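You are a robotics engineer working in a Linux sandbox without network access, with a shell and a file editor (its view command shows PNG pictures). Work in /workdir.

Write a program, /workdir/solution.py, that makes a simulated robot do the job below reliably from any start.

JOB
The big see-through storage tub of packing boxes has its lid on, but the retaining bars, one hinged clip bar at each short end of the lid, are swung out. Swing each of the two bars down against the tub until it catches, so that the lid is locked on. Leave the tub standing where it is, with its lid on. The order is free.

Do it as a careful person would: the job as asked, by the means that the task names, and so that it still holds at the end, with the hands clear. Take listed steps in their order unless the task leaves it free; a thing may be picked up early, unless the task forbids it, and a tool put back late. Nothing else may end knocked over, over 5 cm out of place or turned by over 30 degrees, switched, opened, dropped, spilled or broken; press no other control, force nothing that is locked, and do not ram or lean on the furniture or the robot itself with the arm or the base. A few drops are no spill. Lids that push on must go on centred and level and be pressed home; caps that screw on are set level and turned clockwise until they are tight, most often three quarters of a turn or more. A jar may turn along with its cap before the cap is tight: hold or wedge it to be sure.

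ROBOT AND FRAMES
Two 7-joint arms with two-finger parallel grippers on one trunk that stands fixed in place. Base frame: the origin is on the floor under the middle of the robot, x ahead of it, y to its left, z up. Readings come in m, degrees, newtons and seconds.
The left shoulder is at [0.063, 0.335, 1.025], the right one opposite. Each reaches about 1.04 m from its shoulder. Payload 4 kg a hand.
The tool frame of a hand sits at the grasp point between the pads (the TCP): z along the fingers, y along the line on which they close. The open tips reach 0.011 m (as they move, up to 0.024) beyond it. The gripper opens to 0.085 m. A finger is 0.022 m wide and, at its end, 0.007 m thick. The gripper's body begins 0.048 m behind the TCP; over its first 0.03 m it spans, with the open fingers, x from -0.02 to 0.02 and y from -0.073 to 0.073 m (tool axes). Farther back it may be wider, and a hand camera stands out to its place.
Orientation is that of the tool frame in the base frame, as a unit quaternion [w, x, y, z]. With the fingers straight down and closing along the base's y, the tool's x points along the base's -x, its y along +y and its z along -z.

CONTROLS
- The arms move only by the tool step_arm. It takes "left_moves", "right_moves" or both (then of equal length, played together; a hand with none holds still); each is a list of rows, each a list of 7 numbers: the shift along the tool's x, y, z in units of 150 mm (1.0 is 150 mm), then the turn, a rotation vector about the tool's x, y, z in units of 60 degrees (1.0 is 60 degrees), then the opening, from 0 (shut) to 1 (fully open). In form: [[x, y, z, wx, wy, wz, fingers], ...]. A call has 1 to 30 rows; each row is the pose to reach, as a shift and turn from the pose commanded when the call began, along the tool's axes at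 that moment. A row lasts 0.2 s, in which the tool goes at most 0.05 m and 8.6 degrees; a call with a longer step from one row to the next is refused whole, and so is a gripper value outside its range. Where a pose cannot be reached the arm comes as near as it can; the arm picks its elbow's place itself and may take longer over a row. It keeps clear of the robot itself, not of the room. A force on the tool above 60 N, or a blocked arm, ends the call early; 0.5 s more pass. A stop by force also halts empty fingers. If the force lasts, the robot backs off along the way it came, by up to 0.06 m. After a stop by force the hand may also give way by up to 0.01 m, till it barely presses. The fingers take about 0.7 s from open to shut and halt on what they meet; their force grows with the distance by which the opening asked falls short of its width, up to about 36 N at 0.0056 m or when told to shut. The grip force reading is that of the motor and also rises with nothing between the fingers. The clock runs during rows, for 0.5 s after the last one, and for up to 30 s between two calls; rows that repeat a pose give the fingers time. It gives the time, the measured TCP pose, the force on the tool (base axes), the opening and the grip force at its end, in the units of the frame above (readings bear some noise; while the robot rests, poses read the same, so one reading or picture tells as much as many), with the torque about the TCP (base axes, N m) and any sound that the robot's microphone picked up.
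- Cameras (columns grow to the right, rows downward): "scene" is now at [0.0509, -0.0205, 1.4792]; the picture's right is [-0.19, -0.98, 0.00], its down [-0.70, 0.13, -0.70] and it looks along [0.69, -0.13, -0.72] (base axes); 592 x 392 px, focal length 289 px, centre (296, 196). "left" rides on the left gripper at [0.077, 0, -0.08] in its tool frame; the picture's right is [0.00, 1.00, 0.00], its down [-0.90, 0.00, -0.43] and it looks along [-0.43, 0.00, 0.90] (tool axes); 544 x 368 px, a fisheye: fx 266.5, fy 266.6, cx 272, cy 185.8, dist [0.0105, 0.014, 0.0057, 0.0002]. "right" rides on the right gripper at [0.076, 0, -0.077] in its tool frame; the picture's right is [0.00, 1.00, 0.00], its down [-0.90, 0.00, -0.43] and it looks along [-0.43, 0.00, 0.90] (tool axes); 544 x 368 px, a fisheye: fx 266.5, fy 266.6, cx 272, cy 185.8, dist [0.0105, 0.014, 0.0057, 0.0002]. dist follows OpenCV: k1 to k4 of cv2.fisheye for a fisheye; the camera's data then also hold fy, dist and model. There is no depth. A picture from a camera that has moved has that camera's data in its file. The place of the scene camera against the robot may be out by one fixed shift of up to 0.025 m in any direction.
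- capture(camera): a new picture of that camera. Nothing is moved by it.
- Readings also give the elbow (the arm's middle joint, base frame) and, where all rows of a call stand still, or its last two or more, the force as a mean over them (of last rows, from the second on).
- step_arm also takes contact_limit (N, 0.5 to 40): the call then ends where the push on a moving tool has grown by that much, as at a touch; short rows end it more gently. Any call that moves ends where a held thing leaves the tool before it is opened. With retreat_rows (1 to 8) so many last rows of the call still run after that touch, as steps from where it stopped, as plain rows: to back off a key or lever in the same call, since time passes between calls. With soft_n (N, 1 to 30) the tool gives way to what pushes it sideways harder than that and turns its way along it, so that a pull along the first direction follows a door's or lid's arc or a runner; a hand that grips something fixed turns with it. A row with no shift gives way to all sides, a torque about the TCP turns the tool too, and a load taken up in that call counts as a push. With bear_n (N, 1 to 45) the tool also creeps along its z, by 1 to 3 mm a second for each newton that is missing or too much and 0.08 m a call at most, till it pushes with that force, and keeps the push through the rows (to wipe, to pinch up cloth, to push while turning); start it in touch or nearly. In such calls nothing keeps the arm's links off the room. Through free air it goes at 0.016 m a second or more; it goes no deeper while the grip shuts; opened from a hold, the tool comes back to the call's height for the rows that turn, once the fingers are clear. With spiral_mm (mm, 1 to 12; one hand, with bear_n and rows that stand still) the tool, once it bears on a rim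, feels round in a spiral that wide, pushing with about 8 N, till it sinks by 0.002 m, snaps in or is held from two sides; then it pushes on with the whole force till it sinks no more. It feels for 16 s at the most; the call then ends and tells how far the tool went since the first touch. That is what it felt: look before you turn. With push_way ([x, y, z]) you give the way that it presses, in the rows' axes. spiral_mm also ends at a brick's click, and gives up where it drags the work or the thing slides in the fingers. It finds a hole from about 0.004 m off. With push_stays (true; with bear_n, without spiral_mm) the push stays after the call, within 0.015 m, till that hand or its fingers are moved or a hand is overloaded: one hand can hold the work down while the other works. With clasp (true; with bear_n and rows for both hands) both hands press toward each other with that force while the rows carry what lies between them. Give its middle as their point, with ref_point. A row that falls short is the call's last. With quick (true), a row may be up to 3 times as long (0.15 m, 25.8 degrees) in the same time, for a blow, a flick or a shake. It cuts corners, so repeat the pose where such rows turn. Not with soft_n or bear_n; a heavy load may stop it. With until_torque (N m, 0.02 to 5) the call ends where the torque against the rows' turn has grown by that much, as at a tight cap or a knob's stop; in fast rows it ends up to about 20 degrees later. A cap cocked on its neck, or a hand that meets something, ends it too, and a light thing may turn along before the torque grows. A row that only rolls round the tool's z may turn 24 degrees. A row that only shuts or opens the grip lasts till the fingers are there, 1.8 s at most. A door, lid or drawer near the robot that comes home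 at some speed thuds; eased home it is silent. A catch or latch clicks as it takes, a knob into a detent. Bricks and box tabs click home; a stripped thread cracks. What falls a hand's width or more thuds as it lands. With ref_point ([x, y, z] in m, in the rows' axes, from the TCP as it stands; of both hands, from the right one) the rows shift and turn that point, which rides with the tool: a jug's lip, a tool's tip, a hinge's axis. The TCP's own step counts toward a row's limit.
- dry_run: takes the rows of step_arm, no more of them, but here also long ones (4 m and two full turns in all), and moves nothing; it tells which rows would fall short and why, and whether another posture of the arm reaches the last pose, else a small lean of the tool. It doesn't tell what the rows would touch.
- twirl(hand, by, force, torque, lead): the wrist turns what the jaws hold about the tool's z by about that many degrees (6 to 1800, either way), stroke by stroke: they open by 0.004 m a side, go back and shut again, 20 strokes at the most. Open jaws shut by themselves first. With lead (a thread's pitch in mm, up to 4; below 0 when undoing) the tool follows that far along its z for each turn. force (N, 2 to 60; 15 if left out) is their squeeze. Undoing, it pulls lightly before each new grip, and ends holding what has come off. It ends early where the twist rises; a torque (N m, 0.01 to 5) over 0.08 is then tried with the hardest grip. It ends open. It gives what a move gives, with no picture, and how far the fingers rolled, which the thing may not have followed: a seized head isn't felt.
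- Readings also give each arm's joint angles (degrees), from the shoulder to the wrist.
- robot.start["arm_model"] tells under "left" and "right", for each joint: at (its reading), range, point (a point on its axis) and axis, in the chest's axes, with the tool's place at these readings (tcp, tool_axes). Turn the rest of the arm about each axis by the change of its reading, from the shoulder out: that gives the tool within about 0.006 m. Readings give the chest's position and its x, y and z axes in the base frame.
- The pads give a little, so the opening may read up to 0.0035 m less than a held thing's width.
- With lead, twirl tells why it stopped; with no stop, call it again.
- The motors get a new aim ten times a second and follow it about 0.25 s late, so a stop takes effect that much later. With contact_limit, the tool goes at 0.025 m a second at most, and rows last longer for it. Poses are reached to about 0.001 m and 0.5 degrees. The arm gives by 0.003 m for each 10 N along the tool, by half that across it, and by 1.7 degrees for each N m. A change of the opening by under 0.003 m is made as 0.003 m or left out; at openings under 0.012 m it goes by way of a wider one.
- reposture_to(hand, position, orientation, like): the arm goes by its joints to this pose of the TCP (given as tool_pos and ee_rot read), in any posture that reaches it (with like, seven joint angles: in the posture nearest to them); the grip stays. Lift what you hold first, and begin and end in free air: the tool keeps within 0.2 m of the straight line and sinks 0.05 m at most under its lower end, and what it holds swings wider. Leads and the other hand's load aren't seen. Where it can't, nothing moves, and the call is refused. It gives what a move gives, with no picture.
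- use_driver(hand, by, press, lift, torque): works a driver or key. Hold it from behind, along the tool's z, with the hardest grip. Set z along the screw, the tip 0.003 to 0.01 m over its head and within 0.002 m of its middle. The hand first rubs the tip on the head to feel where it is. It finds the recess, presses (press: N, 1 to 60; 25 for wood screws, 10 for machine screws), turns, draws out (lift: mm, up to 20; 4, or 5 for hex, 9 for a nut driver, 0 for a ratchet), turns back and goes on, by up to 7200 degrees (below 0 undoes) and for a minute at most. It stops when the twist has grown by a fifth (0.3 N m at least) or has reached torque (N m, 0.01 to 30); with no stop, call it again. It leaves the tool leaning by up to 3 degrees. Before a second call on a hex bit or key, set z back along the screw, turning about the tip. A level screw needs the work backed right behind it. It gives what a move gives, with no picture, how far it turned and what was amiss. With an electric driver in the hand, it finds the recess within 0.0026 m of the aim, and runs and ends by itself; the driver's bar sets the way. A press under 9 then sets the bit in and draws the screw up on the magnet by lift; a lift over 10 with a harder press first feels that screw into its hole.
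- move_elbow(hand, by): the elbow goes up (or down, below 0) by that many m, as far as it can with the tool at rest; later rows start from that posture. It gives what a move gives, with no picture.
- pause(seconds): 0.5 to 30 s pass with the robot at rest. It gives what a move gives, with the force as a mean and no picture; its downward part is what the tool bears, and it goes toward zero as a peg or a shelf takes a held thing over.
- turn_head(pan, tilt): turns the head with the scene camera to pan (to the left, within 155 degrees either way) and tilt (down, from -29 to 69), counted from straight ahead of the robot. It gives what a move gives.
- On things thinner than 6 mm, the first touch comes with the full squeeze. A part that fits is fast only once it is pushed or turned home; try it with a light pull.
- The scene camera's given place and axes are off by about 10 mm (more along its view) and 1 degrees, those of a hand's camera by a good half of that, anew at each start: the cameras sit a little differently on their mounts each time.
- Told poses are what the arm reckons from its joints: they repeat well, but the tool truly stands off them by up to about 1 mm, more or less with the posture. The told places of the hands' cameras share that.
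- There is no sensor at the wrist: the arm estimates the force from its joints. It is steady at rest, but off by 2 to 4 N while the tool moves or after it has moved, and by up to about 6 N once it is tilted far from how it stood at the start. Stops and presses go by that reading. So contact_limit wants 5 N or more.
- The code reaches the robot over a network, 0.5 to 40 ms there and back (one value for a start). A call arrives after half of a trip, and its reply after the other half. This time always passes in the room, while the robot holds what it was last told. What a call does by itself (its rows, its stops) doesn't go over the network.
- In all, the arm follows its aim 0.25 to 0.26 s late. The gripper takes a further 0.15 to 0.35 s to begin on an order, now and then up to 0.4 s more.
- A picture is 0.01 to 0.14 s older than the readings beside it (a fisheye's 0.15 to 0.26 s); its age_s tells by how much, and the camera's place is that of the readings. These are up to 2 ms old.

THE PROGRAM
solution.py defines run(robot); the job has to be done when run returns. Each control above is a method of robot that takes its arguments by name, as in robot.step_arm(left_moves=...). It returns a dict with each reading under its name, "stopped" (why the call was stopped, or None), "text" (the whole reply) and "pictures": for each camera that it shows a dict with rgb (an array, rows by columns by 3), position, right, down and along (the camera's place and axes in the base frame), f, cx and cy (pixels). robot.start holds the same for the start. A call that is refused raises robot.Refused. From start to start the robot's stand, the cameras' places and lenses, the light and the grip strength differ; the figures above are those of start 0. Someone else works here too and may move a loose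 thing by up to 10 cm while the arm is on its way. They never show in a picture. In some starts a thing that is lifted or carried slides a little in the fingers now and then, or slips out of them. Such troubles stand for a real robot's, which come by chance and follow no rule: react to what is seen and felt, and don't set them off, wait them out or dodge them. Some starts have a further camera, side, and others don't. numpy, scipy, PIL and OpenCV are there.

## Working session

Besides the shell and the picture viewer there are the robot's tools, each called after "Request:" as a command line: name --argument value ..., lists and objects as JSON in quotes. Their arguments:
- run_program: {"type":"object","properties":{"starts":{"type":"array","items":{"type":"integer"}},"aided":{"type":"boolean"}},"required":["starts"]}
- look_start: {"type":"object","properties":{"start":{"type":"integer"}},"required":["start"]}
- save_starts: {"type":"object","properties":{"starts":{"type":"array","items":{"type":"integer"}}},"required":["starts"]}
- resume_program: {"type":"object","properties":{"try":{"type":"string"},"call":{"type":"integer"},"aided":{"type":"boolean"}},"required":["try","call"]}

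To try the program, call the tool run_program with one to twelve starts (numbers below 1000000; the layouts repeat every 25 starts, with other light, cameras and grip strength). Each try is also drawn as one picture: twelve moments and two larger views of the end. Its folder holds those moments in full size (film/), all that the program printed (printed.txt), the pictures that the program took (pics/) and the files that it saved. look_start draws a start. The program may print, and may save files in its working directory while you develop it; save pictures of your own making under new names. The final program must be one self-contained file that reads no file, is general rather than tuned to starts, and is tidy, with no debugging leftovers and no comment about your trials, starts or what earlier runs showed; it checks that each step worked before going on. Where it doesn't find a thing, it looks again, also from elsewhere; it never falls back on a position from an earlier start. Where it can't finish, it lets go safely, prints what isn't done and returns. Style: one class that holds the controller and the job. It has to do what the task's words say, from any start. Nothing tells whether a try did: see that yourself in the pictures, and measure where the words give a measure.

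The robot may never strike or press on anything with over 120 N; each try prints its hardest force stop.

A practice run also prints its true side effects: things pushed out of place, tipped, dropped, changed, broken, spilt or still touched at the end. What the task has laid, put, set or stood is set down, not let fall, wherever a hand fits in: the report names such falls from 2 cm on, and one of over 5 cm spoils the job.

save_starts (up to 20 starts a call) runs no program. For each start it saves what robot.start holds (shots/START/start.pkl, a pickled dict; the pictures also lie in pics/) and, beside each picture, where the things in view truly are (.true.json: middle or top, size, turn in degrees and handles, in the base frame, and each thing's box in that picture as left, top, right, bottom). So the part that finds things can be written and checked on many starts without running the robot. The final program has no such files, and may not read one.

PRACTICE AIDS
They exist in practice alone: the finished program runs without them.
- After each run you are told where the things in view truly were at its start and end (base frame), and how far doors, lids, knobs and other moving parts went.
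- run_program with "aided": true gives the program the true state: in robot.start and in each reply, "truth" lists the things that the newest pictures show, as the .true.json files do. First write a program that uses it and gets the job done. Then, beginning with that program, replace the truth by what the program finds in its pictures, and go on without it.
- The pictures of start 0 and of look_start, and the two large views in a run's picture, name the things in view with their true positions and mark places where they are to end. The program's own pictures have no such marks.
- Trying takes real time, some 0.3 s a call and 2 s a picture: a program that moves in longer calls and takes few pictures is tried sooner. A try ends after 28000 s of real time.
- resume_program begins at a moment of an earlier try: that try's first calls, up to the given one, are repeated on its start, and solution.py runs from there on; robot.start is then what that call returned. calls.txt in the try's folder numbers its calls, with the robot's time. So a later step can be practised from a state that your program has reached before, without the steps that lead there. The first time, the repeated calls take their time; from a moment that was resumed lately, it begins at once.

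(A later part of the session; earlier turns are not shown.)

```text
truly, at the end (base frame, m): storage tub's left clip middle [0.58, -0.227, 1.143], turned to 0.1 degrees (shut 0.0, open 40.0); storage tub's right clip middle [0.58, 0.227, 1.143], turned to 0.0 degrees (shut 0.0, open 40.0); dropped paper liner middle [0.564, 0.042, 1.167], its own corners [[0.594, 0.014, 1.167], [0.593, 0.072, 1.167], [0.535, 0.07, 1.167], [0.535, 0.011, 1.167]], 100% lying open; storage tub lid middle [0.58, 0.0, 1.153], turned 90.0 degrees; ribbon box middle [0.54, -0.136, 1.01], turned 90.0 degrees; sticker box middle [0.636, 0.112, 1.007], turned 90.0 degrees; kettle lid middle [0.811, 0.345, 1.125], turned to -0.0 degrees (shut 0.0, open 82.0); storage tub middle [0.58, 0.0, 1.032], turned 90.0 degrees; gift bag box middle [0.517, 0.038, 1.005], turned 90.0 degrees; cake case box middle [0.608, -0.024, 1.015], turned 90.0 degrees; twist tie box middle [0.67, -0.067, 1.0], turned 90.0 degrees; lid middle [0.87, 0.08, 1.177], turned -90.0 degrees; kettle switch middle [0.713, 0.293, 0.948], turned to 0.0 degrees (shut 0.0, open 14.0); kettle middle [0.81, 0.317, 1.024], turned -90.0 degrees
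truly, parts that move: storage tub's left clip turns from 0 (shut) to 40 (open) degrees: 39.8 at the start, 0.1 to 39.9 on the way, 0.1 at the end; storage tub's right clip turns from 0 (shut) to 40 (open) degrees: 39.8 at the start, 0 to 39.8 on the way, 0 at the end; kettle lid turns from 0 (shut) to 82 (open) degrees: -0 at the start, -0 to -0 on the way, -0 at the end; kettle switch turns from 0 (shut) to 14 (open) degrees: 0 at the start, 0 to 0 on the way, 0 at the end; tap spout turns from 0 (shut) to 60 (open) degrees: 0 at the start, 0 to 0 on the way, 0 at the end
 [0.58, 0.0, 1.153] None
left 0.2485 1.1527 None [0.8, -0.6, -0.9] [0.0085 0.7111 0.0224] [39.9, 27.1] [0.58, 0.0, 1.153] None
left 0.2473 1.1502 None [2.0, -1.1, -0.2] [-0.0915  0.235   0.4317] [39.9, 22.2] [0.58, 0.0, 1.153] None
left 0.2459 1.1478 None [1.8, -0.1, -0.6] [-0.1915  0.431   0.2497] [39.9, 18.1] [0.58, 0.0, 1.153] None
left 0.2444 1.1455 None [1.6, 0.1, -0.4] [-0.0915  0.4922  0.4643] [39.9, 14.3] [0.58, 0.0, 1.153] None
left 0.2426 1.1433 None [1.9, -0.3, -1.9] [0.5085 0.4111 0.1644] [39.9, 9.7] [0.58, 0.0, 1.153] None
left 0.2408 1.1412 None [1.6, -0.6, -2.0] [0.1085 0.0793 0.1392] [39.9, 0.1] [0.58, 0.0, 1.153] click
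left 0.2700 1.1700 None [0.9, -1.5, -1.9] [-0.2915  0.5529  0.0529] [39.9, 0.1] [0.58, 0.0, 1.153] None
left 0.2700 1.2350 None [1.6, -0.9, -2.0] [-0.2915 -0.1471  0.1529] [39.9, 0.1] [0.58, 0.0, 1.153] None
right 0.2700 1.2350 None [1.4, 0.5, -1.8] [-0.4915  0.2471  0.8529] [39.9, 0.1] [0.58, 0.0, 1.153] None
right 0.2550 1.1800 None [-0.2, 0.5, -0.7] [ 0.4085  0.3471 -0.0471] [39.9, 0.1] [0.58, 0.0, 1.153] None
right 0.2520 1.1690 None [0.6, 0.3, -0.4] [-0.1915  0.1471  0.1529] [39.9, 0.1] [0.58, 0.0, 1.153] None
right 0.2519 1.1662 None [1.7, -0.1, 0.1] [0.4085 0.3497 0.3431] [39.9, 0.1] [0.58, 0.0, 1.153] None
right 0.2516 1.1634 None [1.0, 0.0, 0.1] [0.6085 0.2578 0.0198] [39.9, 0.1] [0.58, 0.0, 1.153] None
right 0.2511 1.1607 None [2.3, -1.4, 0.0] [-0.1915  0.273   0.3694] [39.8, 0.1] [0.58, 0.0, 1.153] None
right 0.2505 1.1580 None [1.0, -3.6, 2.2] [ 0.2085 -0.5024  1.0784] [38.3, 0.1] [0.58, 0.0, 1.153] None
right 0.2496 1.1553 None [2.0, -2.8, -1.1] [ 0.4085 -0.2652  0.0337] [31.8, 0.1] [0.58, 0.0, 1.153] None
right 0.2485 1.1527 None [1.5, -1.2, -1.0] [0.0085 0.1889 0.4224] [26.7, 0.0] [0.58, 0.0, 1.153] None
right 0.2473 1.1502 None [2.1, -1.7, -1.5] [ 0.1085 -0.035   0.4317] [22.4, 0.0] [0.58, 0.0, 1.153] None
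right 0.2459 1.1478 None [1.3, -1.4, -1.8] [-0.0915 -0.231   0.8497] [18.4, 0.0] [0.58, 0.0, 1.153] None
right 0.2444 1.1455 None [0.4, -1.1, -1.2] [0.2085 0.0078 0.7643] [14.0, 0.0] [0.58, 0.0, 1.153] None
right 0.2426 1.1433 None [-0.2, -0.9, -0.8] [0.3085 0.0889 0.4644] [8.6, 0.0] [0.58, 0.0, 1.153] None
right 0.2408 1.1412 None [1.2, -0.4, -0.1] [0.0085 0.0207 0.3392] [0.1, 0.0] [0.58, 0.0, 1.153] click
right 0.2700 1.1700 None [1.0, -0.9, -1.5] [-0.0915  0.1471  0.2529] [0.1, 0.0] [0.58, 0.0, 1.153] None
right 0.2700 1.2350 None [1.8, 0.6, 0.7] [0.0085 0.4471 0.3529] [0.1, 0.0] [0.58, 0.0, 1.153] None

start 8: the program ran to its end; ended at 43 s after 54 calls; force stops 0; side effects: none; picture: runs/006_start8/film.png
truly, at the start (base frame, m): storage tub's left clip middle [0.53, -0.24, 1.158], turned to 39.8 degrees (shut 0.0, open 40.0); storage tub's right clip middle [0.53, 0.24, 1.158], turned to 39.8 degrees (shut 0.0, open 40.0); dropped paper liner middle [0.514, 0.042, 1.167], its own corners [[0.544, 0.014, 1.167], [0.543, 0.072, 1.167], [0.485, 0.07, 1.167], [0.485, 0.011, 1.167]], 100% lying open; storage tub lid middle [0.53, 0.0, 1.153], turned 90.0 degrees; gift bag box middle [0.467, 0.038, 1.005], turned 90.0 degrees; storage tub middle [0.53, 0.0, 1.032], turned 90.0 degrees; sticker box middle [0.586, 0.112, 1.007], turned 90.0 degrees; cake case box middle [0.558, -0.024, 1.015], turned 90.0 degrees; ribbon box middle [0.49, -0.136, 1.01], turned 90.0 degrees; twist tie box middle [0.62, -0.067, 1.0], turned 90.0 degrees
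truly, at the end (base frame, m): storage tub's left clip middle [0.53, -0.227, 1.143], turned to 0.1 degrees (shut 0.0, open 40.0); storage tub's right clip middle [0.53, 0.227, 1.143], turned to 0.0 degrees (shut 0.0, open 40.0); dropped paper liner middle [0.514, 0.042, 1.167], its own corners [[0.544, 0.014, 1.167], [0.543, 0.072, 1.167], [0.485, 0.07, 1.167], [0.485, 0.011, 1.167]], 100% lying open; storage tub lid middle [0.53, 0.0, 1.153], turned 90.0 degrees; ribbon box middle [0.49, -0.136, 1.01], turned 90.0 degrees; sticker box middle [0.586, 0.112, 1.007], turned 90.0 degrees; kettle lid middle [0.761, 0.345, 1.125], turned to -0.0 degrees (shut 0.0, open 82.0); gift bag box middle [0.467, 0.038, 1.005], turned 90.0 degrees; storage tub middle [0.53, 0.0, 1.032], turned 90.0 degrees; cake case box middle [0.558, -0.024, 1.015], turned 90.0 degrees; twist tie box middle [0.62, -0.067, 1.0], turned 90.0 degrees; lid middle [0.82, 0.08, 1.177], turned -90.0 degrees; kettle switch middle [0.663, 0.293, 0.948], turned to 0.0 degrees (shut 0.0, open 14.0); kettle middle [0.76, 0.317, 1.024], turned -90.0 degrees
truly, parts that move: storage tub's left clip turns from 0 (shut) to 40 (open) degrees: 39.8 at the start, 0.1 to 39.9 on the way, 0.1 at the end; storage tub's right clip turns from 0 (shut) to 40 (open) degrees: 39.8 at the start, 0 to 39.8 on the way, 0 at the end; kettle lid turns from 0 (shut) to 82 (open) degrees: -0 at the start, -0 to -0 on the way, -0 at the end; kettle switch turns from 0 (shut) to 14 (open) degrees: 0 at the start, 0 to 0 on the way, 0 at the end; tap spout turns from 0 (shut) to 60 (open) degrees: 0 at the start, 0 to 0 on the way, 0 at the end
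t 0.2496 1.1553 None [-2.7, -0.5, -0.2] [ 0.3085  0.5652 -0.3663] [39.9, 30.8] [0.53, 0.0, 1.153] None
left 0.2485 1.1527 None [-1.2, -0.8, -0.8] [-0.5915  0.3111 -0.1776] [39.9, 26.4] [0.53, 0.0, 1.153] None
left 0.2473 1.1502 None [-0.6, 0.5, -0.3] [-0.6915  0.135   0.1317] [39.9, 22.2] [0.53, 0.0, 1.153] None
left 0.2459 1.1478 None [-1.1, 0.4, 0.1] [-0.5915  0.431   0.1497] [39.9, 17.9] [0.53, 0.0, 1.153] None
left 0.2444 1.1455 None [-1.1, 0.2, -0.8] [-0.1915  0.3922  0.1643] [39.9, 13.6] [0.53, 0.0, 1.153] None
left 0.2426 1.1433 None [-0.9, -1.0, -0.6] [-0.3915 -0.5889  0.1644] [39.9, 0.1] [0.53, 0.0, 1.153] click
left 0.2700 1.1700 None [-0.2, -0.4, -0.9] [-0.1915  0.4529 -0.5471] [39.9, 0.1] [0.53, 0.0, 1.153] None
left 0.2700 1.2350 None [-2.3, -2.3, -2.7] [-0.3915 -0.1471  0.1529] [39.9, 0.1] [0.53, 0.0, 1.153] None
right 0.2700 1.2350 None [0.3, -2.7, 1.8] [-0.3915  0.0471  0.5529] [39.9, 0.1] [0.53, 0.0, 1.153] None
right 0.2550 1.1800 None [-0.1, -1.9, 1.4] [-0.5915  0.4471  0.3529] [39.9, 0.1] [0.53, 0.0, 1.153] None
right 0.2520 1.1690 None [0.8, -2.1, 2.1] [-0.6915  0.5471  0.2529] [39.9, 0.1] [0.53, 0.0, 1.153] None
right 0.2519 1.1662 None [1.6, -2.3, 1.2] [-0.6915  0.3497  0.6431] [39.9, 0.1] [0.53, 0.0, 1.153] None
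right 0.2516 1.1634 None [1.0, -2.4, 3.2] [ 0.1085 -0.0422 -0.1802] [39.9, 0.1] [0.53, 0.0, 1.153] None
right 0.2511 1.1607 None [-0.1, -1.0, 1.3] [ 0.2085 -0.127   0.3694] [39.7, 0.1] [0.53, 0.0, 1.153] None
right 0.2505 1.1580 None [2.3, -3.2, 4.6] [ 0.1085 -0.2024  0.7784] [37.0, 0.1] [0.53, 0.0, 1.153] None
right 0.2496 1.1553 None [1.3, -2.1, 3.7] [ 0.0085 -0.7652  0.6337] [32.5, 0.1] [0.53, 0.0, 1.153] None
right 0.2485 1.1527 None [2.2, -2.5, 1.8] [-0.0915 -0.2111  0.3224] [26.9, 0.0] [0.53, 0.0, 1.153] None
right 0.2473 1.1502 None [2.9, -2.4, 2.4] [-0.1915  0.065  -0.2683] [21.1, 0.0] [0.53, 0.0, 1.153] None
right 0.2459 1.1478 None [-0.6, -1.6, 1.0] [-0.1915 -0.231   0.1497] [17.9, 0.0] [0.53, 0.0, 1.153] None
right 0.2444 1.1455 None [1.5, -2.0, 2.4] [-0.2915 -0.1922  0.5643] [13.6, 0.0] [0.53, 0.0, 1.153] None
right 0.2426 1.1433 None [0.9, -1.2, 3.6] [-0.7915 -0.0111  0.2644] [8.5, 0.0] [0.53, 0.0, 1.153] None
right 0.2408 1.1412 None [1.0, -2.2, 0.0] [0.1085 0.0207 0.1392] [0.1, 0.0] [0.53, 0.0, 1.153] click
right 0.2700 1.1700 None [0.4, -1.5, 4.0] [-0.0915 -0.2529  0.1529] [0.1, 0.0] [0.53, 0.0, 1.153] None
right 0.2700 1.2350 None [0.4, -3.2, 1.2] [-0.3915 -0.3529  0.3529] [0.1, 0.0] [0.53, 0.0, 1.153] None

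start 9: the program ran to its end; ended at 45 s after 55 calls; force stops 0; side effects: none; picture: runs/006_start9/film.png
truly, at the start (base frame, m): storage tub's left clip middle [0.53, -0.29, 1.158], turned to 39.8 degrees (shut 0.0, open 40.0); storage tub's right clip middle [0.53, 0.191, 1.158], turned to 39.8 degrees (shut 0.0, open 40.0); dropped paper liner middle [0.514, -0.008, 1.167], its own corners [[0.544, -0.036, 1.167], [0.543, 0.023, 1.167], [0.484, 0.02, 1.167], [0.485, -0.039, 1.167]], 100% lying open; storage tub lid middle [0.53, -0.05, 1.153], turned 90.0 degrees; gift bag box middle [0.467, -0.012, 1.005], turned 90.0 degrees; storage tub middle [0.53, -0.05, 1.032], turned 90.0 degrees; sticker box middle [0.586, 0.062, 1.007], turned 90.0 degrees; cake case box middle [0.558, -0.074, 1.015], turned 90.0 degrees; ribbon box middle [0.49, -0.186, 1.01], turned 90.0 degrees; twist tie box middle [0.62, -0.117, 1.0], turned 90.0 degrees
truly, at the end (base frame, m): storage tub's left clip middle [0.53, -0.277, 1.143], turned to 0.1 degrees (shut 0.0, open 40.0); storage tub's right clip middle [0.53, 0.177, 1.143], turned to 0.0 degrees (shut 0.0, open 40.0); dropped paper liner middle [0.514, -0.008, 1.167], its own corners [[0.544, -0.036, 1.167], [0.543, 0.023, 1.167], [0.484, 0.02, 1.167], [0.485, -0.039, 1.167]], 100% lying open; storage tub lid middle [0.53, -0.05, 1.153], turned 90.0 degrees; ribbon box middle [0.49, -0.186, 1.01], turned 90.0 degrees; sticker box middle [0.586, 0.062, 1.007], turned 90.0 degrees; kettle lid middle [0.76, 0.295, 1.125], turned to -0.0 degrees (shut 0.0, open 82.0); storage tub middle [0.53, -0.05, 1.032], turned 90.0 degrees; gift bag box middle [0.467, -0.012, 1.005], turned 90.0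 degrees; cake case box middle [0.558, -0.074, 1.015], turned 90.0 degrees; twist tie box middle [0.62, -0.117, 1.0], turned 90.0 degrees; lid middle [0.82, 0.03, 1.177], turned -90.0 degrees; kettle switch middle [0.663, 0.243, 0.948], turned to 0.0 degrees (shut 0.0, open 14.0); kettle middle [0.76, 0.267, 1.024], turned -90.0 degrees
truly, parts that move: storage tub's left clip turns from 0 (shut) to 40 (open) degrees: 39.8 at the start, 0.1 to 39.9 on the way, 0.1 at the end; storage tub's right clip turns from 0 (shut) to 40 (open) degrees: 39.8 at the start, 0 to 39.8 on the way, 0 at the end; kettle lid turns from 0 (shut) to 82 (open) degrees: -0 at the start, -0 to -0 on the way, -0 at the end; kettle switch turns from 0 (shut) to 14 (open) degrees: 0 at the start, 0 to 0 on the way, 0 at the end; tap spout turns from 0 (shut) to 60 (open) degrees: 0 at the start, 0 to 0 on the way, 0 at the end
 1.7, -0.6] [-0.1915 -0.2889 -0.4776] [39.9, 25.6] [0.53, -0.05, 1.153] None
left 0.2473 1.1502 None [-0.6, 2.2, -1.1] [ 0.0085 -0.165  -0.2683] [39.9, 22.4] [0.53, -0.05, 1.153] None
left 0.2459 1.1478 None [-1.0, 1.7, -0.9] [0.3085 0.431  0.0497] [39.9, 18.9] [0.53, -0.05, 1.153] None
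left 0.2444 1.1455 None [-1.0, 2.6, -1.2] [-0.2915 -0.4078 -0.0357] [39.9, 12.9] [0.53, -0.05, 1.153] None
left 0.2426 1.1433 None [-1.4, 1.0, -0.1] [-0.4915 -0.1889 -0.2356] [39.9, 7.2] [0.53, -0.05, 1.153] None
left 0.2408 1.1412 None [-0.7, 1.5, 0.5] [-0.0915  0.0793  0.0392] [39.9, 0.1] [0.53, -0.05, 1.153] click
left 0.2700 1.1700 None [-0.9, -1.0, -1.4] [ 0.1085  0.2529 -0.3471] [39.9, 0.1] [0.53, -0.05, 1.153] None
left 0.2700 1.2350 None [-1.5, 1.0, -2.4] [-0.6915 -0.4471  0.3529] [39.9, 0.1] [0.53, -0.05, 1.153] None
right 0.2700 1.2350 None [-0.7, 2.0, 2.7] [-0.7915 -0.1529  0.1529] [39.9, 0.1] [0.53, -0.05, 1.153] None
right 0.2550 1.1800 None [0.3, 1.3, 3.0] [-0.3915  0.0471 -0.2471] [39.9, 0.1] [0.53, -0.05, 1.153] None
right 0.2520 1.1690 None [-0.2, 0.3, 2.6] [-0.8915 -0.1529 -0.0471] [39.9, 0.1] [0.53, -0.05, 1.153] None
right 0.2519 1.1662 None [1.1, 0.7, 2.4] [ 0.5085 -0.6503 -0.3569] [39.9, 0.1] [0.53, -0.05, 1.153] None
right 0.2516 1.1634 None [0.9, 0.6, 2.7] [0.1085 0.3578 0.2198] [39.9, 0.1] [0.53, -0.05, 1.153] None
right 0.2511 1.1607 None [-0.1, 0.8, 2.9] [ 0.2085 -0.527   0.1694] [39.6, 0.1] [0.53, -0.05, 1.153] None
right 0.2505 1.1580 None [1.3, 0.2, 4.9] [ 0.3085 -0.5024  0.6784] [36.9, 0.1] [0.53, -0.05, 1.153] None
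right 0.2496 1.1553 None [1.1, -0.6, 4.3] [-0.2915 -0.5652 -0.1663] [31.5, 0.1] [0.53, -0.05, 1.153] None
right 0.2485 1.1527 None [0.9, -0.3, 4.0] [-0.4915 -0.5111  0.2224] [27.5, 0.0] [0.53, -0.05, 1.153] None
right 0.2473 1.1502 None [1.0, -0.2, 3.8] [-0.4915 -0.435   0.2317] [23.3, 0.0] [0.53, -0.05, 1.153] None
right 0.2459 1.1478 None [0.4, -0.1, 2.8] [ 0.2085 -0.531  -0.0503] [18.8, 0.0] [0.53, -0.05, 1.153] None
right 0.2444 1.1455 None [1.0, 0.0, 2.7] [-0.3915 -0.3922  0.1643] [14.5, 0.0] [0.53, -0.05, 1.153] None
right 0.2426 1.1433 None [1.9, 0.0, 3.5] [-0.5915 -0.3111  0.1644] [10.2, 0.0] [0.53, -0.05, 1.153] None
right 0.2408 1.1412 None [0.9, 1.0, 4.2] [0.2085 0.2207 0.3392] [0.1, 0.0] [0.53, -0.05, 1.153] click
right 0.2700 1.1700 None [-0.4, 0.9, 2.9] [-0.6915 -1.0529  0.7529] [0.1, 0.0] [0.53, -0.05, 1.153] None
right 0.2700 1.2350 None [1.2, 0.2, 0.9] [-1.1915 -0.2529  0.2529] [0.1, 0.0] [0.53, -0.05, 1.153] None

start 16: the program ran to its end; ended at 43 s after 53 calls; force stops 0; side effects: none; picture: runs/006_start16/film.png
truly, at the start (base frame, m): storage tub's left clip middle [0.58, -0.24, 1.158], turned to 39.8 degrees (shut 0.0, open 40.0); storage tub's right clip middle [0.58, 0.24, 1.158], turned to 39.8 degrees (shut 0.0, open 40.0); dropped paper liner middle [0.564, 0.042, 1.167], its own corners [[0.594, 0.014, 1.167], [0.593, 0.072, 1.167], [0.535, 0.07, 1.167], [0.535, 0.011, 1.167]], 100% lying open; storage tub lid middle [0.58, 0.0, 1.153], turned 90.0 degrees; gift bag box middle [0.517, 0.038, 1.005], turned 90.0 degrees; storage tub middle [0.58, 0.0, 1.032], turned 90.0 degrees; sticker box middle [0.636, 0.112, 1.007], turned 90.0 degrees; cake case box middle [0.608, -0.024, 1.015], turned 90.0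 degrees
truly, at the end (base frame, m): storage tub's left clip middle [0.58, -0.227, 1.143], turned to 0.1 degrees (shut 0.0, open 40.0); storage tub's right clip middle [0.58, 0.227, 1.143], turned to 0.0 degrees (shut 0.0, open 40.0); dropped paper liner middle [0.564, 0.042, 1.167], its own corners [[0.594, 0.014, 1.167], [0.593, 0.072, 1.167], [0.535, 0.07, 1.167], [0.535, 0.011, 1.167]], 100% lying open; storage tub lid middle [0.58, 0.0, 1.153], turned 90.0 degrees; ribbon box middle [0.54, -0.136, 1.01], turned 90.0 degrees; sticker box middle [0.636, 0.112, 1.007], turned 90.0 degrees; kettle lid middle [0.811, 0.345, 1.125], turned to -0.0 degrees (shut 0.0, open 82.0); storage tub middle [0.58, 0.0, 1.032], turned 90.0 degrees; gift bag box middle [0.517, 0.038, 1.005], turned 90.0 degrees; cake case box middle [0.608, -0.024, 1.015], turned 90.0 degrees; twist tie box middle [0.67, -0.067, 1.0], turned 90.0 degrees; lid middle [0.87, 0.08, 1.177], turned -90.0 degrees; kettle switch middle [0.713, 0.293, 0.948], turned to 0.0 degrees (shut 0.0, open 14.0); kettle middle [0.81, 0.317, 1.024], turned -90.0 degrees
truly, parts that move: storage tub's left clip turns from 0 (shut) to 40 (open) degrees: 39.8 at the start, 0.1 to 39.9 on the way, 0.1 at the end; storage tub's right clip turns from 0 (shut) to 40 (open) degrees: 39.8 at the start, 0 to 39.8 on the way, 0 at the end; kettle lid turns from 0 (shut) to 82 (open) degrees: -0 at the start, -0 to -0 on the way, -0 at the end; kettle switch turns from 0 (shut) to 14 (open) degrees: 0 at the start, 0 to 0 on the way, 0 at the end; tap spout turns from 0 (shut) to 60 (open) degrees: 0 at the start, 0 to 0 on the way, 0 at the end
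53] None
left 0.2505 1.1580 None [-0.2, 2.5, 0.7] [-0.5915  0.5024  0.9784] [39.9, 35.2] [0.58, 0.0, 1.153] None
left 0.2496 1.1553 None [0.8, 0.3, -0.3] [-0.0915  0.1652 -0.7663] [39.9, 27.4] [0.58, 0.0, 1.153] None
left 0.2485 1.1527 None [1.0, 1.6, 0.0] [-0.4915  0.1111  0.2224] [39.9, 24.2] [0.58, 0.0, 1.153] None
left 0.2473 1.1502 None [-0.1, 2.1, 0.1] [0.1085 0.235  0.3317] [39.9, 19.6] [0.58, 0.0, 1.153] None
left 0.2459 1.1478 None [0.3, -0.7, 0.6] [-0.3915  0.331  -0.1503] [39.9, 15.7] [0.58, 0.0, 1.153] None
left 0.2444 1.1455 None [0.4, 0.2, 0.2] [ 0.2085 -0.2078  0.1643] [39.9, 10.5] [0.58, 0.0, 1.153] None
left 0.2426 1.1433 None [0.9, -1.0, 0.1] [0.1085 0.3111 0.0644] [39.9, 0.1] [0.58, 0.0, 1.153] click
left 0.2700 1.1700 None [2.4, -1.1, -0.2] [-0.3915  0.2529 -0.0471] [39.9, 0.1] [0.58, 0.0, 1.153] None
left 0.2700 1.2350 None [0.9, -0.9, -1.1] [0.1085 0.3529 0.2529] [39.9, 0.1] [0.58, 0.0, 1.153] None
right 0.2700 1.2350 None [1.7, -0.9, -0.7] [-0.8915 -0.0529  0.3529] [39.9, 0.1] [0.58, 0.0, 1.153] None
right 0.2550 1.1800 None [2.9, -1.1, -0.3] [-0.8915 -0.0529 -0.0471] [39.9, 0.1] [0.58, 0.0, 1.153] None
right 0.2520 1.1690 None [1.3, -2.2, -1.0] [-0.2915  0.0471  0.1529] [39.9, 0.1] [0.58, 0.0, 1.153] None
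right 0.2519 1.1662 None [2.1, -1.7, -0.1] [-0.3915 -0.2503  0.2431] [39.9, 0.1] [0.58, 0.0, 1.153] None
right 0.2516 1.1634 None [2.4, -1.7, 0.2] [-0.1915 -0.4422  0.3198] [39.9, 0.1] [0.58, 0.0, 1.153] None
right 0.2511 1.1607 None [1.4, -1.8, 1.4] [-0.0915 -0.127   0.7694] [39.7, 0.1] [0.58, 0.0, 1.153] None
right 0.2505 1.1580 None [1.5, -2.8, 3.4] [ 0.2085 -0.5024  1.3784] [37.1, 0.1] [0.58, 0.0, 1.153] None
right 0.2496 1.1553 None [1.7, -2.8, 1.8] [-0.5915 -0.6652  0.5337] [31.4, 0.1] [0.58, 0.0, 1.153] None
right 0.2485 1.1527 None [1.6, -2.8, 0.2] [-0.2915 -0.2111  0.5224] [26.2, 0.0] [0.58, 0.0, 1.153] None
right 0.2473 1.1502 None [1.3, -1.5, -0.2] [-0.1915 -0.135  -0.0683] [20.7, 0.0] [0.58, 0.0, 1.153] None
right 0.2459 1.1478 None [3.1, -1.2, 0.3] [-0.6915 -0.531   0.3497] [17.0, 0.0] [0.58, 0.0, 1.153] None
right 0.2444 1.1455 None [1.7, -1.8, 0.4] [-0.5915  0.0078  0.3643] [12.5, 0.0] [0.58, 0.0, 1.153] None
right 0.2426 1.1433 None [2.2, -2.0, -0.7] [-0.0915  0.5889  0.7644] [0.1, 0.0] [0.58, 0.0, 1.153] click
right 0.2700 1.1700 None [3.0, -1.2, -1.4] [-0.3915  0.1471  0.2529] [0.1, 0.0] [0.58, 0.0, 1.153] None
right 0.2700 1.2350 None [1.7, -1.5, -0.2] [-0.3915  0.0471  0.2529] [0.1, 0.0] [0.58, 0.0, 1.153] None

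start 20: the program ran to its end; ended at 46 s after 54 calls; force stops 0; side effects: none; picture: runs/006_start20/film.png
truly, at the start (base frame, m): storage tub's left clip middle [0.53, -0.24, 1.158], turned to 39.8 degrees (shut 0.0, open 40.0); storage tub's right clip middle [0.53, 0.24, 1.158], turned to 39.8 degrees (shut 0.0, open 40.0); dropped paper liner middle [0.514, 0.042, 1.167], its own corners [[0.544, 0.014, 1.167], [0.543, 0.072, 1.167], [0.485, 0.07, 1.167], [0.485, 0.011, 1.167]], 100% lying open; storage tub lid middle [0.53, 0.0, 1.153], turned 90.0 degrees; gift bag box middle [0.467, 0.038, 1.005], turned 90.0 degrees; storage tub middle [0.53, 0.0, 1.032], turned 90.0 degrees; sticker box middle [0.586, 0.112, 1.007], turned 90.0 degrees; cake case box middle [0.558, -0.024, 1.015], turned 90.0 degrees; ribbon box middle [0.49, -0.136, 1.01], turned 90.0 degrees; twist tie box middle [0.62, -0.067, 1.0], turned 90.0 degrees
truly, at the end (base frame, m): storage tub's left clip middle [0.53, -0.227, 1.143], turned to 0.1 degrees (shut 0.0, open 40.0); storage tub's right clip middle [0.53, 0.227, 1.143], turned to 0.0 degrees (shut 0.0, open 40.0); dropped paper liner middle [0.514, 0.042, 1.167], its own corners [[0.544, 0.014, 1.167], [0.543, 0.072, 1.167], [0.485, 0.07, 1.167], [0.485, 0.011, 1.167]], 100% lying open; storage tub lid middle [0.53, 0.0, 1.153], turned 90.0 degrees; ribbon box middle [0.49, -0.136, 1.01], turned 90.0 degrees; sticker box middle [0.586, 0.112, 1.007], turned 90.0 degrees; kettle lid middle [0.761, 0.345, 1.125], turned to -0.0 degrees (shut 0.0, open 82.0); storage tub middle [0.53, 0.0, 1.032], turned 90.0 degrees; gift bag box middle [0.467, 0.038, 1.005], turned 90.0 degrees; cake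 case box middle [0.558, -0.024, 1.015], turned 90.0 degrees; twist tie box middle [0.62, -0.067, 1.0], turned 90.0 degrees; lid middle [0.82, 0.08, 1.177], turned -90.0 degrees; kettle switch middle [0.663, 0.293, 0.948], turned to 0.0 degrees (shut 0.0, open 14.0); kettle middle [0.76, 0.317, 1.024], turned -90.0 degrees
truly, parts that move: storage tub's left clip turns from 0 (shut) to 40 (open) degrees: 39.8 at the start, 0.1 to 39.9 on the way, 0.1 at the end; storage tub's right clip turns from 0 (shut) to 40 (open) degrees: 39.8 at the start, 0 to 39.8 on the way, 0 at the end; kettle lid turns from 0 (shut) to 82 (open) degrees: -0 at the start, -0 to -0 on the way, -0 at the end; kettle switch turns from 0 (shut) to 14 (open) degrees: 0 at the start, 0 to 0 on the way, 0 at the end; tap spout turns from 0 (shut) to 60 (open) degrees: 0 at the start, 0 to 0 on the way, 0 at the end
left 0.2496 1.1553 None [-0.1, 0.9, 2.2] [-0.0915  0.2652  0.7337] [39.9, 35.0] [0.53, 0.0, 1.153] None
left 0.2485 1.1527 None [-0.1, 0.4, 0.9] [-0.2915 -0.0889 -0.8776] [39.9, 28.3] [0.53, 0.0, 1.153] None
left 0.2473 1.1502 None [0.7, 0.5, 1.9] [0.1085 0.135  0.3317] [39.9, 25.0] [0.53, 0.0, 1.153] None
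left 0.2459 1.1478 None [0.5, 0.5, 2.5] [-0.0915  0.131   0.3497] [39.9, 20.5] [0.53, 0.0, 1.153] None
left 0.2444 1.1455 None [-0.3, 2.7, 0.8] [ 0.3085 -0.0078  0.1643] [39.9, 16.1] [0.53, 0.0, 1.153] None
left 0.2426 1.1433 None [-0.1, 2.5, 0.8] [ 0.3085 -0.0889  0.1644] [39.9, 11.6] [0.53, 0.0, 1.153] None
left 0.2408 1.1412 None [0.1, 0.1, 0.8] [ 0.4085 -0.3207  0.4392] [39.9, 0.1] [0.53, 0.0, 1.153] click
left 0.2700 1.1700 None [0.1, -1.7, -1.0] [ 0.0085 -0.0471  0.1529] [39.9, 0.1] [0.53, 0.0, 1.153] None
left 0.2700 1.2350 None [1.0, 0.1, -0.9] [-0.6915  0.0529  0.0529] [39.9, 0.1] [0.53, 0.0, 1.153] None
right 0.2700 1.2350 None [0.8, -1.1, -1.9] [-0.5915 -0.0529  0.1529] [39.9, 0.1] [0.53, 0.0, 1.153] None
right 0.2550 1.1800 None [2.2, -0.1, -1.4] [-0.1915 -0.1529 -0.1471] [39.9, 0.1] [0.53, 0.0, 1.153] None
right 0.2520 1.1690 None [0.9, -0.6, -0.5] [-0.4915  0.5471 -0.0471] [39.9, 0.1] [0.53, 0.0, 1.153] None
right 0.2519 1.1662 None [1.2, -0.6, -0.9] [-0.4915  0.9497  0.3431] [39.9, 0.1] [0.53, 0.0, 1.153] None
right 0.2516 1.1634 None [1.2, -1.2, -0.9] [-0.4915  0.5578 -0.6802] [39.9, 0.1] [0.53, 0.0, 1.153] None
right 0.2511 1.1607 None [0.4, -1.3, -1.2] [-0.3915 -0.427   0.0694] [39.6, 0.1] [0.53, 0.0, 1.153] None
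right 0.2505 1.1580 None [0.7, -2.1, 1.0] [-0.4915 -0.6024  0.8784] [36.8, 0.1] [0.53, 0.0, 1.153] None
right 0.2496 1.1553 None [1.6, -1.6, 0.0] [-0.5915 -0.1652 -0.6663] [29.6, 0.1] [0.53, 0.0, 1.153] None
right 0.2485 1.1527 None [1.3, -0.7, -1.4] [-0.7915 -0.1111  0.0224] [25.6, 0.0] [0.53, 0.0, 1.153] None
right 0.2473 1.1502 None [1.8, -1.8, -2.0] [-0.0915 -0.035  -0.7683] [20.3, 0.0] [0.53, 0.0, 1.153] None
right 0.2459 1.1478 None [1.6, -2.2, -0.9] [-0.0915 -0.031  -0.7503] [16.5, 0.0] [0.53, 0.0, 1.153] None
right 0.2444 1.1455 None [2.0, -2.8, -2.7] [-0.3915  0.4078 -0.3357] [11.8, 0.0] [0.53, 0.0, 1.153] None
right 0.2426 1.1433 None [1.4, -0.9, -1.2] [-0.6915  0.0889  0.3644] [0.1, 0.0] [0.53, 0.0, 1.153] click
right 0.2700 1.1700 None [1.9, -0.5, -3.1] [-0.1915  0.1471  0.0529] [0.1, 0.0] [0.53, 0.0, 1.153] None
right 0.2700 1.2350 None [1.2, -0.5, -2.1] [-0.9915 -0.0529 -0.0471] [0.1, 0.0] [0.53, 0.0, 1.153] None

start 21: the program ran to its end; ended at 42 s after 53 calls; force stops 0; side effects: none; picture: runs/006_start21/film.png
truly, at the start (base frame, m): storage tub's left clip middle [0.53, -0.29, 1.158], turned to 39.8 degrees (shut 0.0, open 40.0); storage tub's right clip middle [0.53, 0.19, 1.158], turned to 39.8 degrees (shut 0.0, open 40.0); dropped paper liner middle [0.514, -0.008, 1.167], its own corners [[0.544, -0.036, 1.167], [0.543, 0.022, 1.167], [0.485, 0.02, 1.167], [0.485, -0.039, 1.167]], 100% lying open; storage tub lid middle [0.53, -0.05, 1.153], turned 90.0 degrees; gift bag box middle [0.467, -0.012, 1.005], turned 90.0 degrees; storage tub middle [0.53, -0.05, 1.032], turned 90.0 degrees; sticker box middle [0.586, 0.062, 1.007], turned 90.0 degrees; cake case box middle [0.558, -0.074, 1.015], turned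 90.0 degrees; ribbon box middle [0.49, -0.186, 1.01], turned 90.0 degrees; twist tie box middle [0.62, -0.117, 1.0], turned 90.0 degrees
truly, at the end (base frame, m): storage tub's left clip middle [0.53, -0.277, 1.143], turned to 0.1 degrees (shut 0.0, open 40.0); storage tub's right clip middle [0.53, 0.177, 1.143], turned to 0.0 degrees (shut 0.0, open 40.0); dropped paper liner middle [0.514, -0.008, 1.167], its own corners [[0.544, -0.036, 1.167], [0.543, 0.022, 1.167], [0.484, 0.02, 1.167], [0.485, -0.039, 1.167]], 100% lying open; storage tub lid middle [0.53, -0.05, 1.153], turned 90.0 degrees; ribbon box middle [0.49, -0.186, 1.01], turned 90.0 degrees; sticker box middle [0.586, 0.062, 1.007], turned 90.0 degrees; kettle lid middle [0.761, 0.295, 1.125], turned to -0.0 degrees (shut 0.0, open 82.0); storage tub middle [0.53, -0.05, 1.032], turned 90.0 degrees; gift bag box middle [0.467, -0.012, 1.005], turned 90.0 degrees; cake case box middle [0.558, -0.074, 1.015], turned 90.0 degrees; twist tie box middle [0.62, -0.117, 1.0], turned 90.0 degrees; lid middle [0.82, 0.03, 1.177], turned -90.0 degrees; kettle switch middle [0.663, 0.243, 0.948], turned to 0.0 degrees (shut 0.0, open 14.0); kettle middle [0.76, 0.267, 1.024], turned -90.0 degrees
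truly, parts that move: storage tub's left clip turns from 0 (shut) to 40 (open) degrees: 39.8 at the start, 0.1 to 39.9 on the way, 0.1 at the end; storage tub's right clip turns from 0 (shut) to 40 (open) degrees: 39.8 at the start, 0 to 39.8 on the way, 0 at the end; kettle lid turns from 0 (shut) to 82 (open) degrees: -0 at the start, -0 to -0 on the way, -0 at the end; kettle switch turns from 0 (shut) to 14 (open) degrees: 0 at the start, 0 to 0 on the way, 0 at the end; tap spout turns from 0 (shut) to 60 (open) degrees: 0 at the start, 0 to 0 on the way, 0 at the end
1, 0.7] [0.0085 0.8024 1.5784] [39.9, 37.7] [0.53, -0.05, 1.153] None
left 0.2496 1.1553 None [1.1, -1.6, -0.3] [-0.3915  0.2652 -0.3663] [39.9, 29.3] [0.53, -0.05, 1.153] None
left 0.2485 1.1527 None [1.3, 1.2, -1.4] [-0.3915 -0.2889  0.0224] [39.9, 24.6] [0.53, -0.05, 1.153] None
left 0.2473 1.1502 None [1.1, -1.4, -1.6] [ 0.0085  0.235  -0.1683] [39.9, 20.5] [0.53, -0.05, 1.153] None
left 0.2459 1.1478 None [1.1, -2.4, -2.4] [0.0085 0.131  0.0497] [39.9, 16.7] [0.53, -0.05, 1.153] None
left 0.2444 1.1455 None [1.0, 0.8, -1.1] [-0.1915 -0.3078 -0.1357] [39.9, 11.7] [0.53, -0.05, 1.153] None
left 0.2426 1.1433 None [1.7, 0.0, -3.1] [-0.2915 -0.1889 -0.2356] [39.9, 0.1] [0.53, -0.05, 1.153] click
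left 0.2700 1.1700 None [0.9, 0.7, 0.6] [ 0.2085  0.1529 -0.4471] [39.9, 0.1] [0.53, -0.05, 1.153] None
left 0.2700 1.2350 None [0.2, 0.2, -2.5] [0.2085 0.2529 0.1529] [39.9, 0.1] [0.53, -0.05, 1.153] None
right 0.2700 1.2350 None [2.4, 2.0, -0.9] [-0.3915 -0.0529  0.0529] [39.9, 0.1] [0.53, -0.05, 1.153] None
right 0.2550 1.1800 None [2.5, 1.5, 0.1] [-0.3915  0.1471 -0.0471] [39.9, 0.1] [0.53, -0.05, 1.153] None
right 0.2520 1.1690 None [2.8, -0.5, -0.6] [ 0.6085 -0.1529  0.2529] [39.9, 0.1] [0.53, -0.05, 1.153] None
right 0.2519 1.1662 None [2.2, 0.9, -0.7] [ 0.5085 -0.4503 -0.3569] [39.9, 0.1] [0.53, -0.05, 1.153] None
right 0.2516 1.1634 None [2.0, 0.9, -1.0] [-0.1915 -0.1422  0.0198] [39.9, 0.1] [0.53, -0.05, 1.153] None
right 0.2511 1.1607 None [2.4, 0.1, 1.6] [ 0.8085 -0.727   0.7694] [39.5, 0.1] [0.53, -0.05, 1.153] None
right 0.2505 1.1580 None [3.4, -0.3, 1.9] [ 0.3085 -1.5024  1.2784] [37.2, 0.1] [0.53, -0.05, 1.153] None
right 0.2496 1.1553 None [2.6, -0.9, -0.5] [ 0.3085 -0.6652 -0.1663] [29.9, 0.1] [0.53, -0.05, 1.153] None
right 0.2485 1.1527 None [2.9, 0.6, -1.0] [-0.0915 -0.0111  0.4224] [24.8, 0.0] [0.53, -0.05, 1.153] None
right 0.2473 1.1502 None [2.5, 0.3, 0.3] [-0.3915 -0.635   0.2317] [21.3, 0.0] [0.53, -0.05, 1.153] None
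right 0.2459 1.1478 None [2.5, -0.4, -0.2] [ 0.4085 -0.731  -0.3503] [17.1, 0.0] [0.53, -0.05, 1.153] None
right 0.2444 1.1455 None [2.7, 0.6, -1.3] [ 0.5085 -0.8922 -0.0357] [13.0, 0.0] [0.53, -0.05, 1.153] None
right 0.2426 1.1433 None [2.7, 2.3, -0.8] [-0.0915 -0.0111  0.3644] [0.1, 0.0] [0.53, -0.05, 1.153] click
right 0.2700 1.1700 None [3.2, 0.8, -1.0] [-0.0915 -0.4529  0.1529] [0.1, 0.0] [0.53, -0.05, 1.153] None
right 0.2700 1.2350 None [2.6, 1.6, -1.0] [ 0.4085 -0.4529  0.4529] [0.1, 0.0] [0.53, -0.05, 1.153] None
```

```bash
cd /workdir; python3 - <<'E'
import pickle,cv2,numpy as np,glob
rows=[]
for s in (8,20,21):
    ims=[]
    for t in ('left_mid','right_over','left_ready','right_done'):
        f=glob.glob(f'runs/006_start{s}/v*_{t}.pkl')[0]
        im=pickle.load(open(f,'rb'))['p']['rgb'][:,:,::-1].copy()
        cv2.putText(im,f'{s} {t}',(5,20),0,0.6,(0,255,255),2); ims.append(cv2.resize(im,(460,311)))
    rows.append(np.hstack(ims))
cv2.imwrite('pics/z.png',np.vstack(rows))
E
```

```text
(no output)
```

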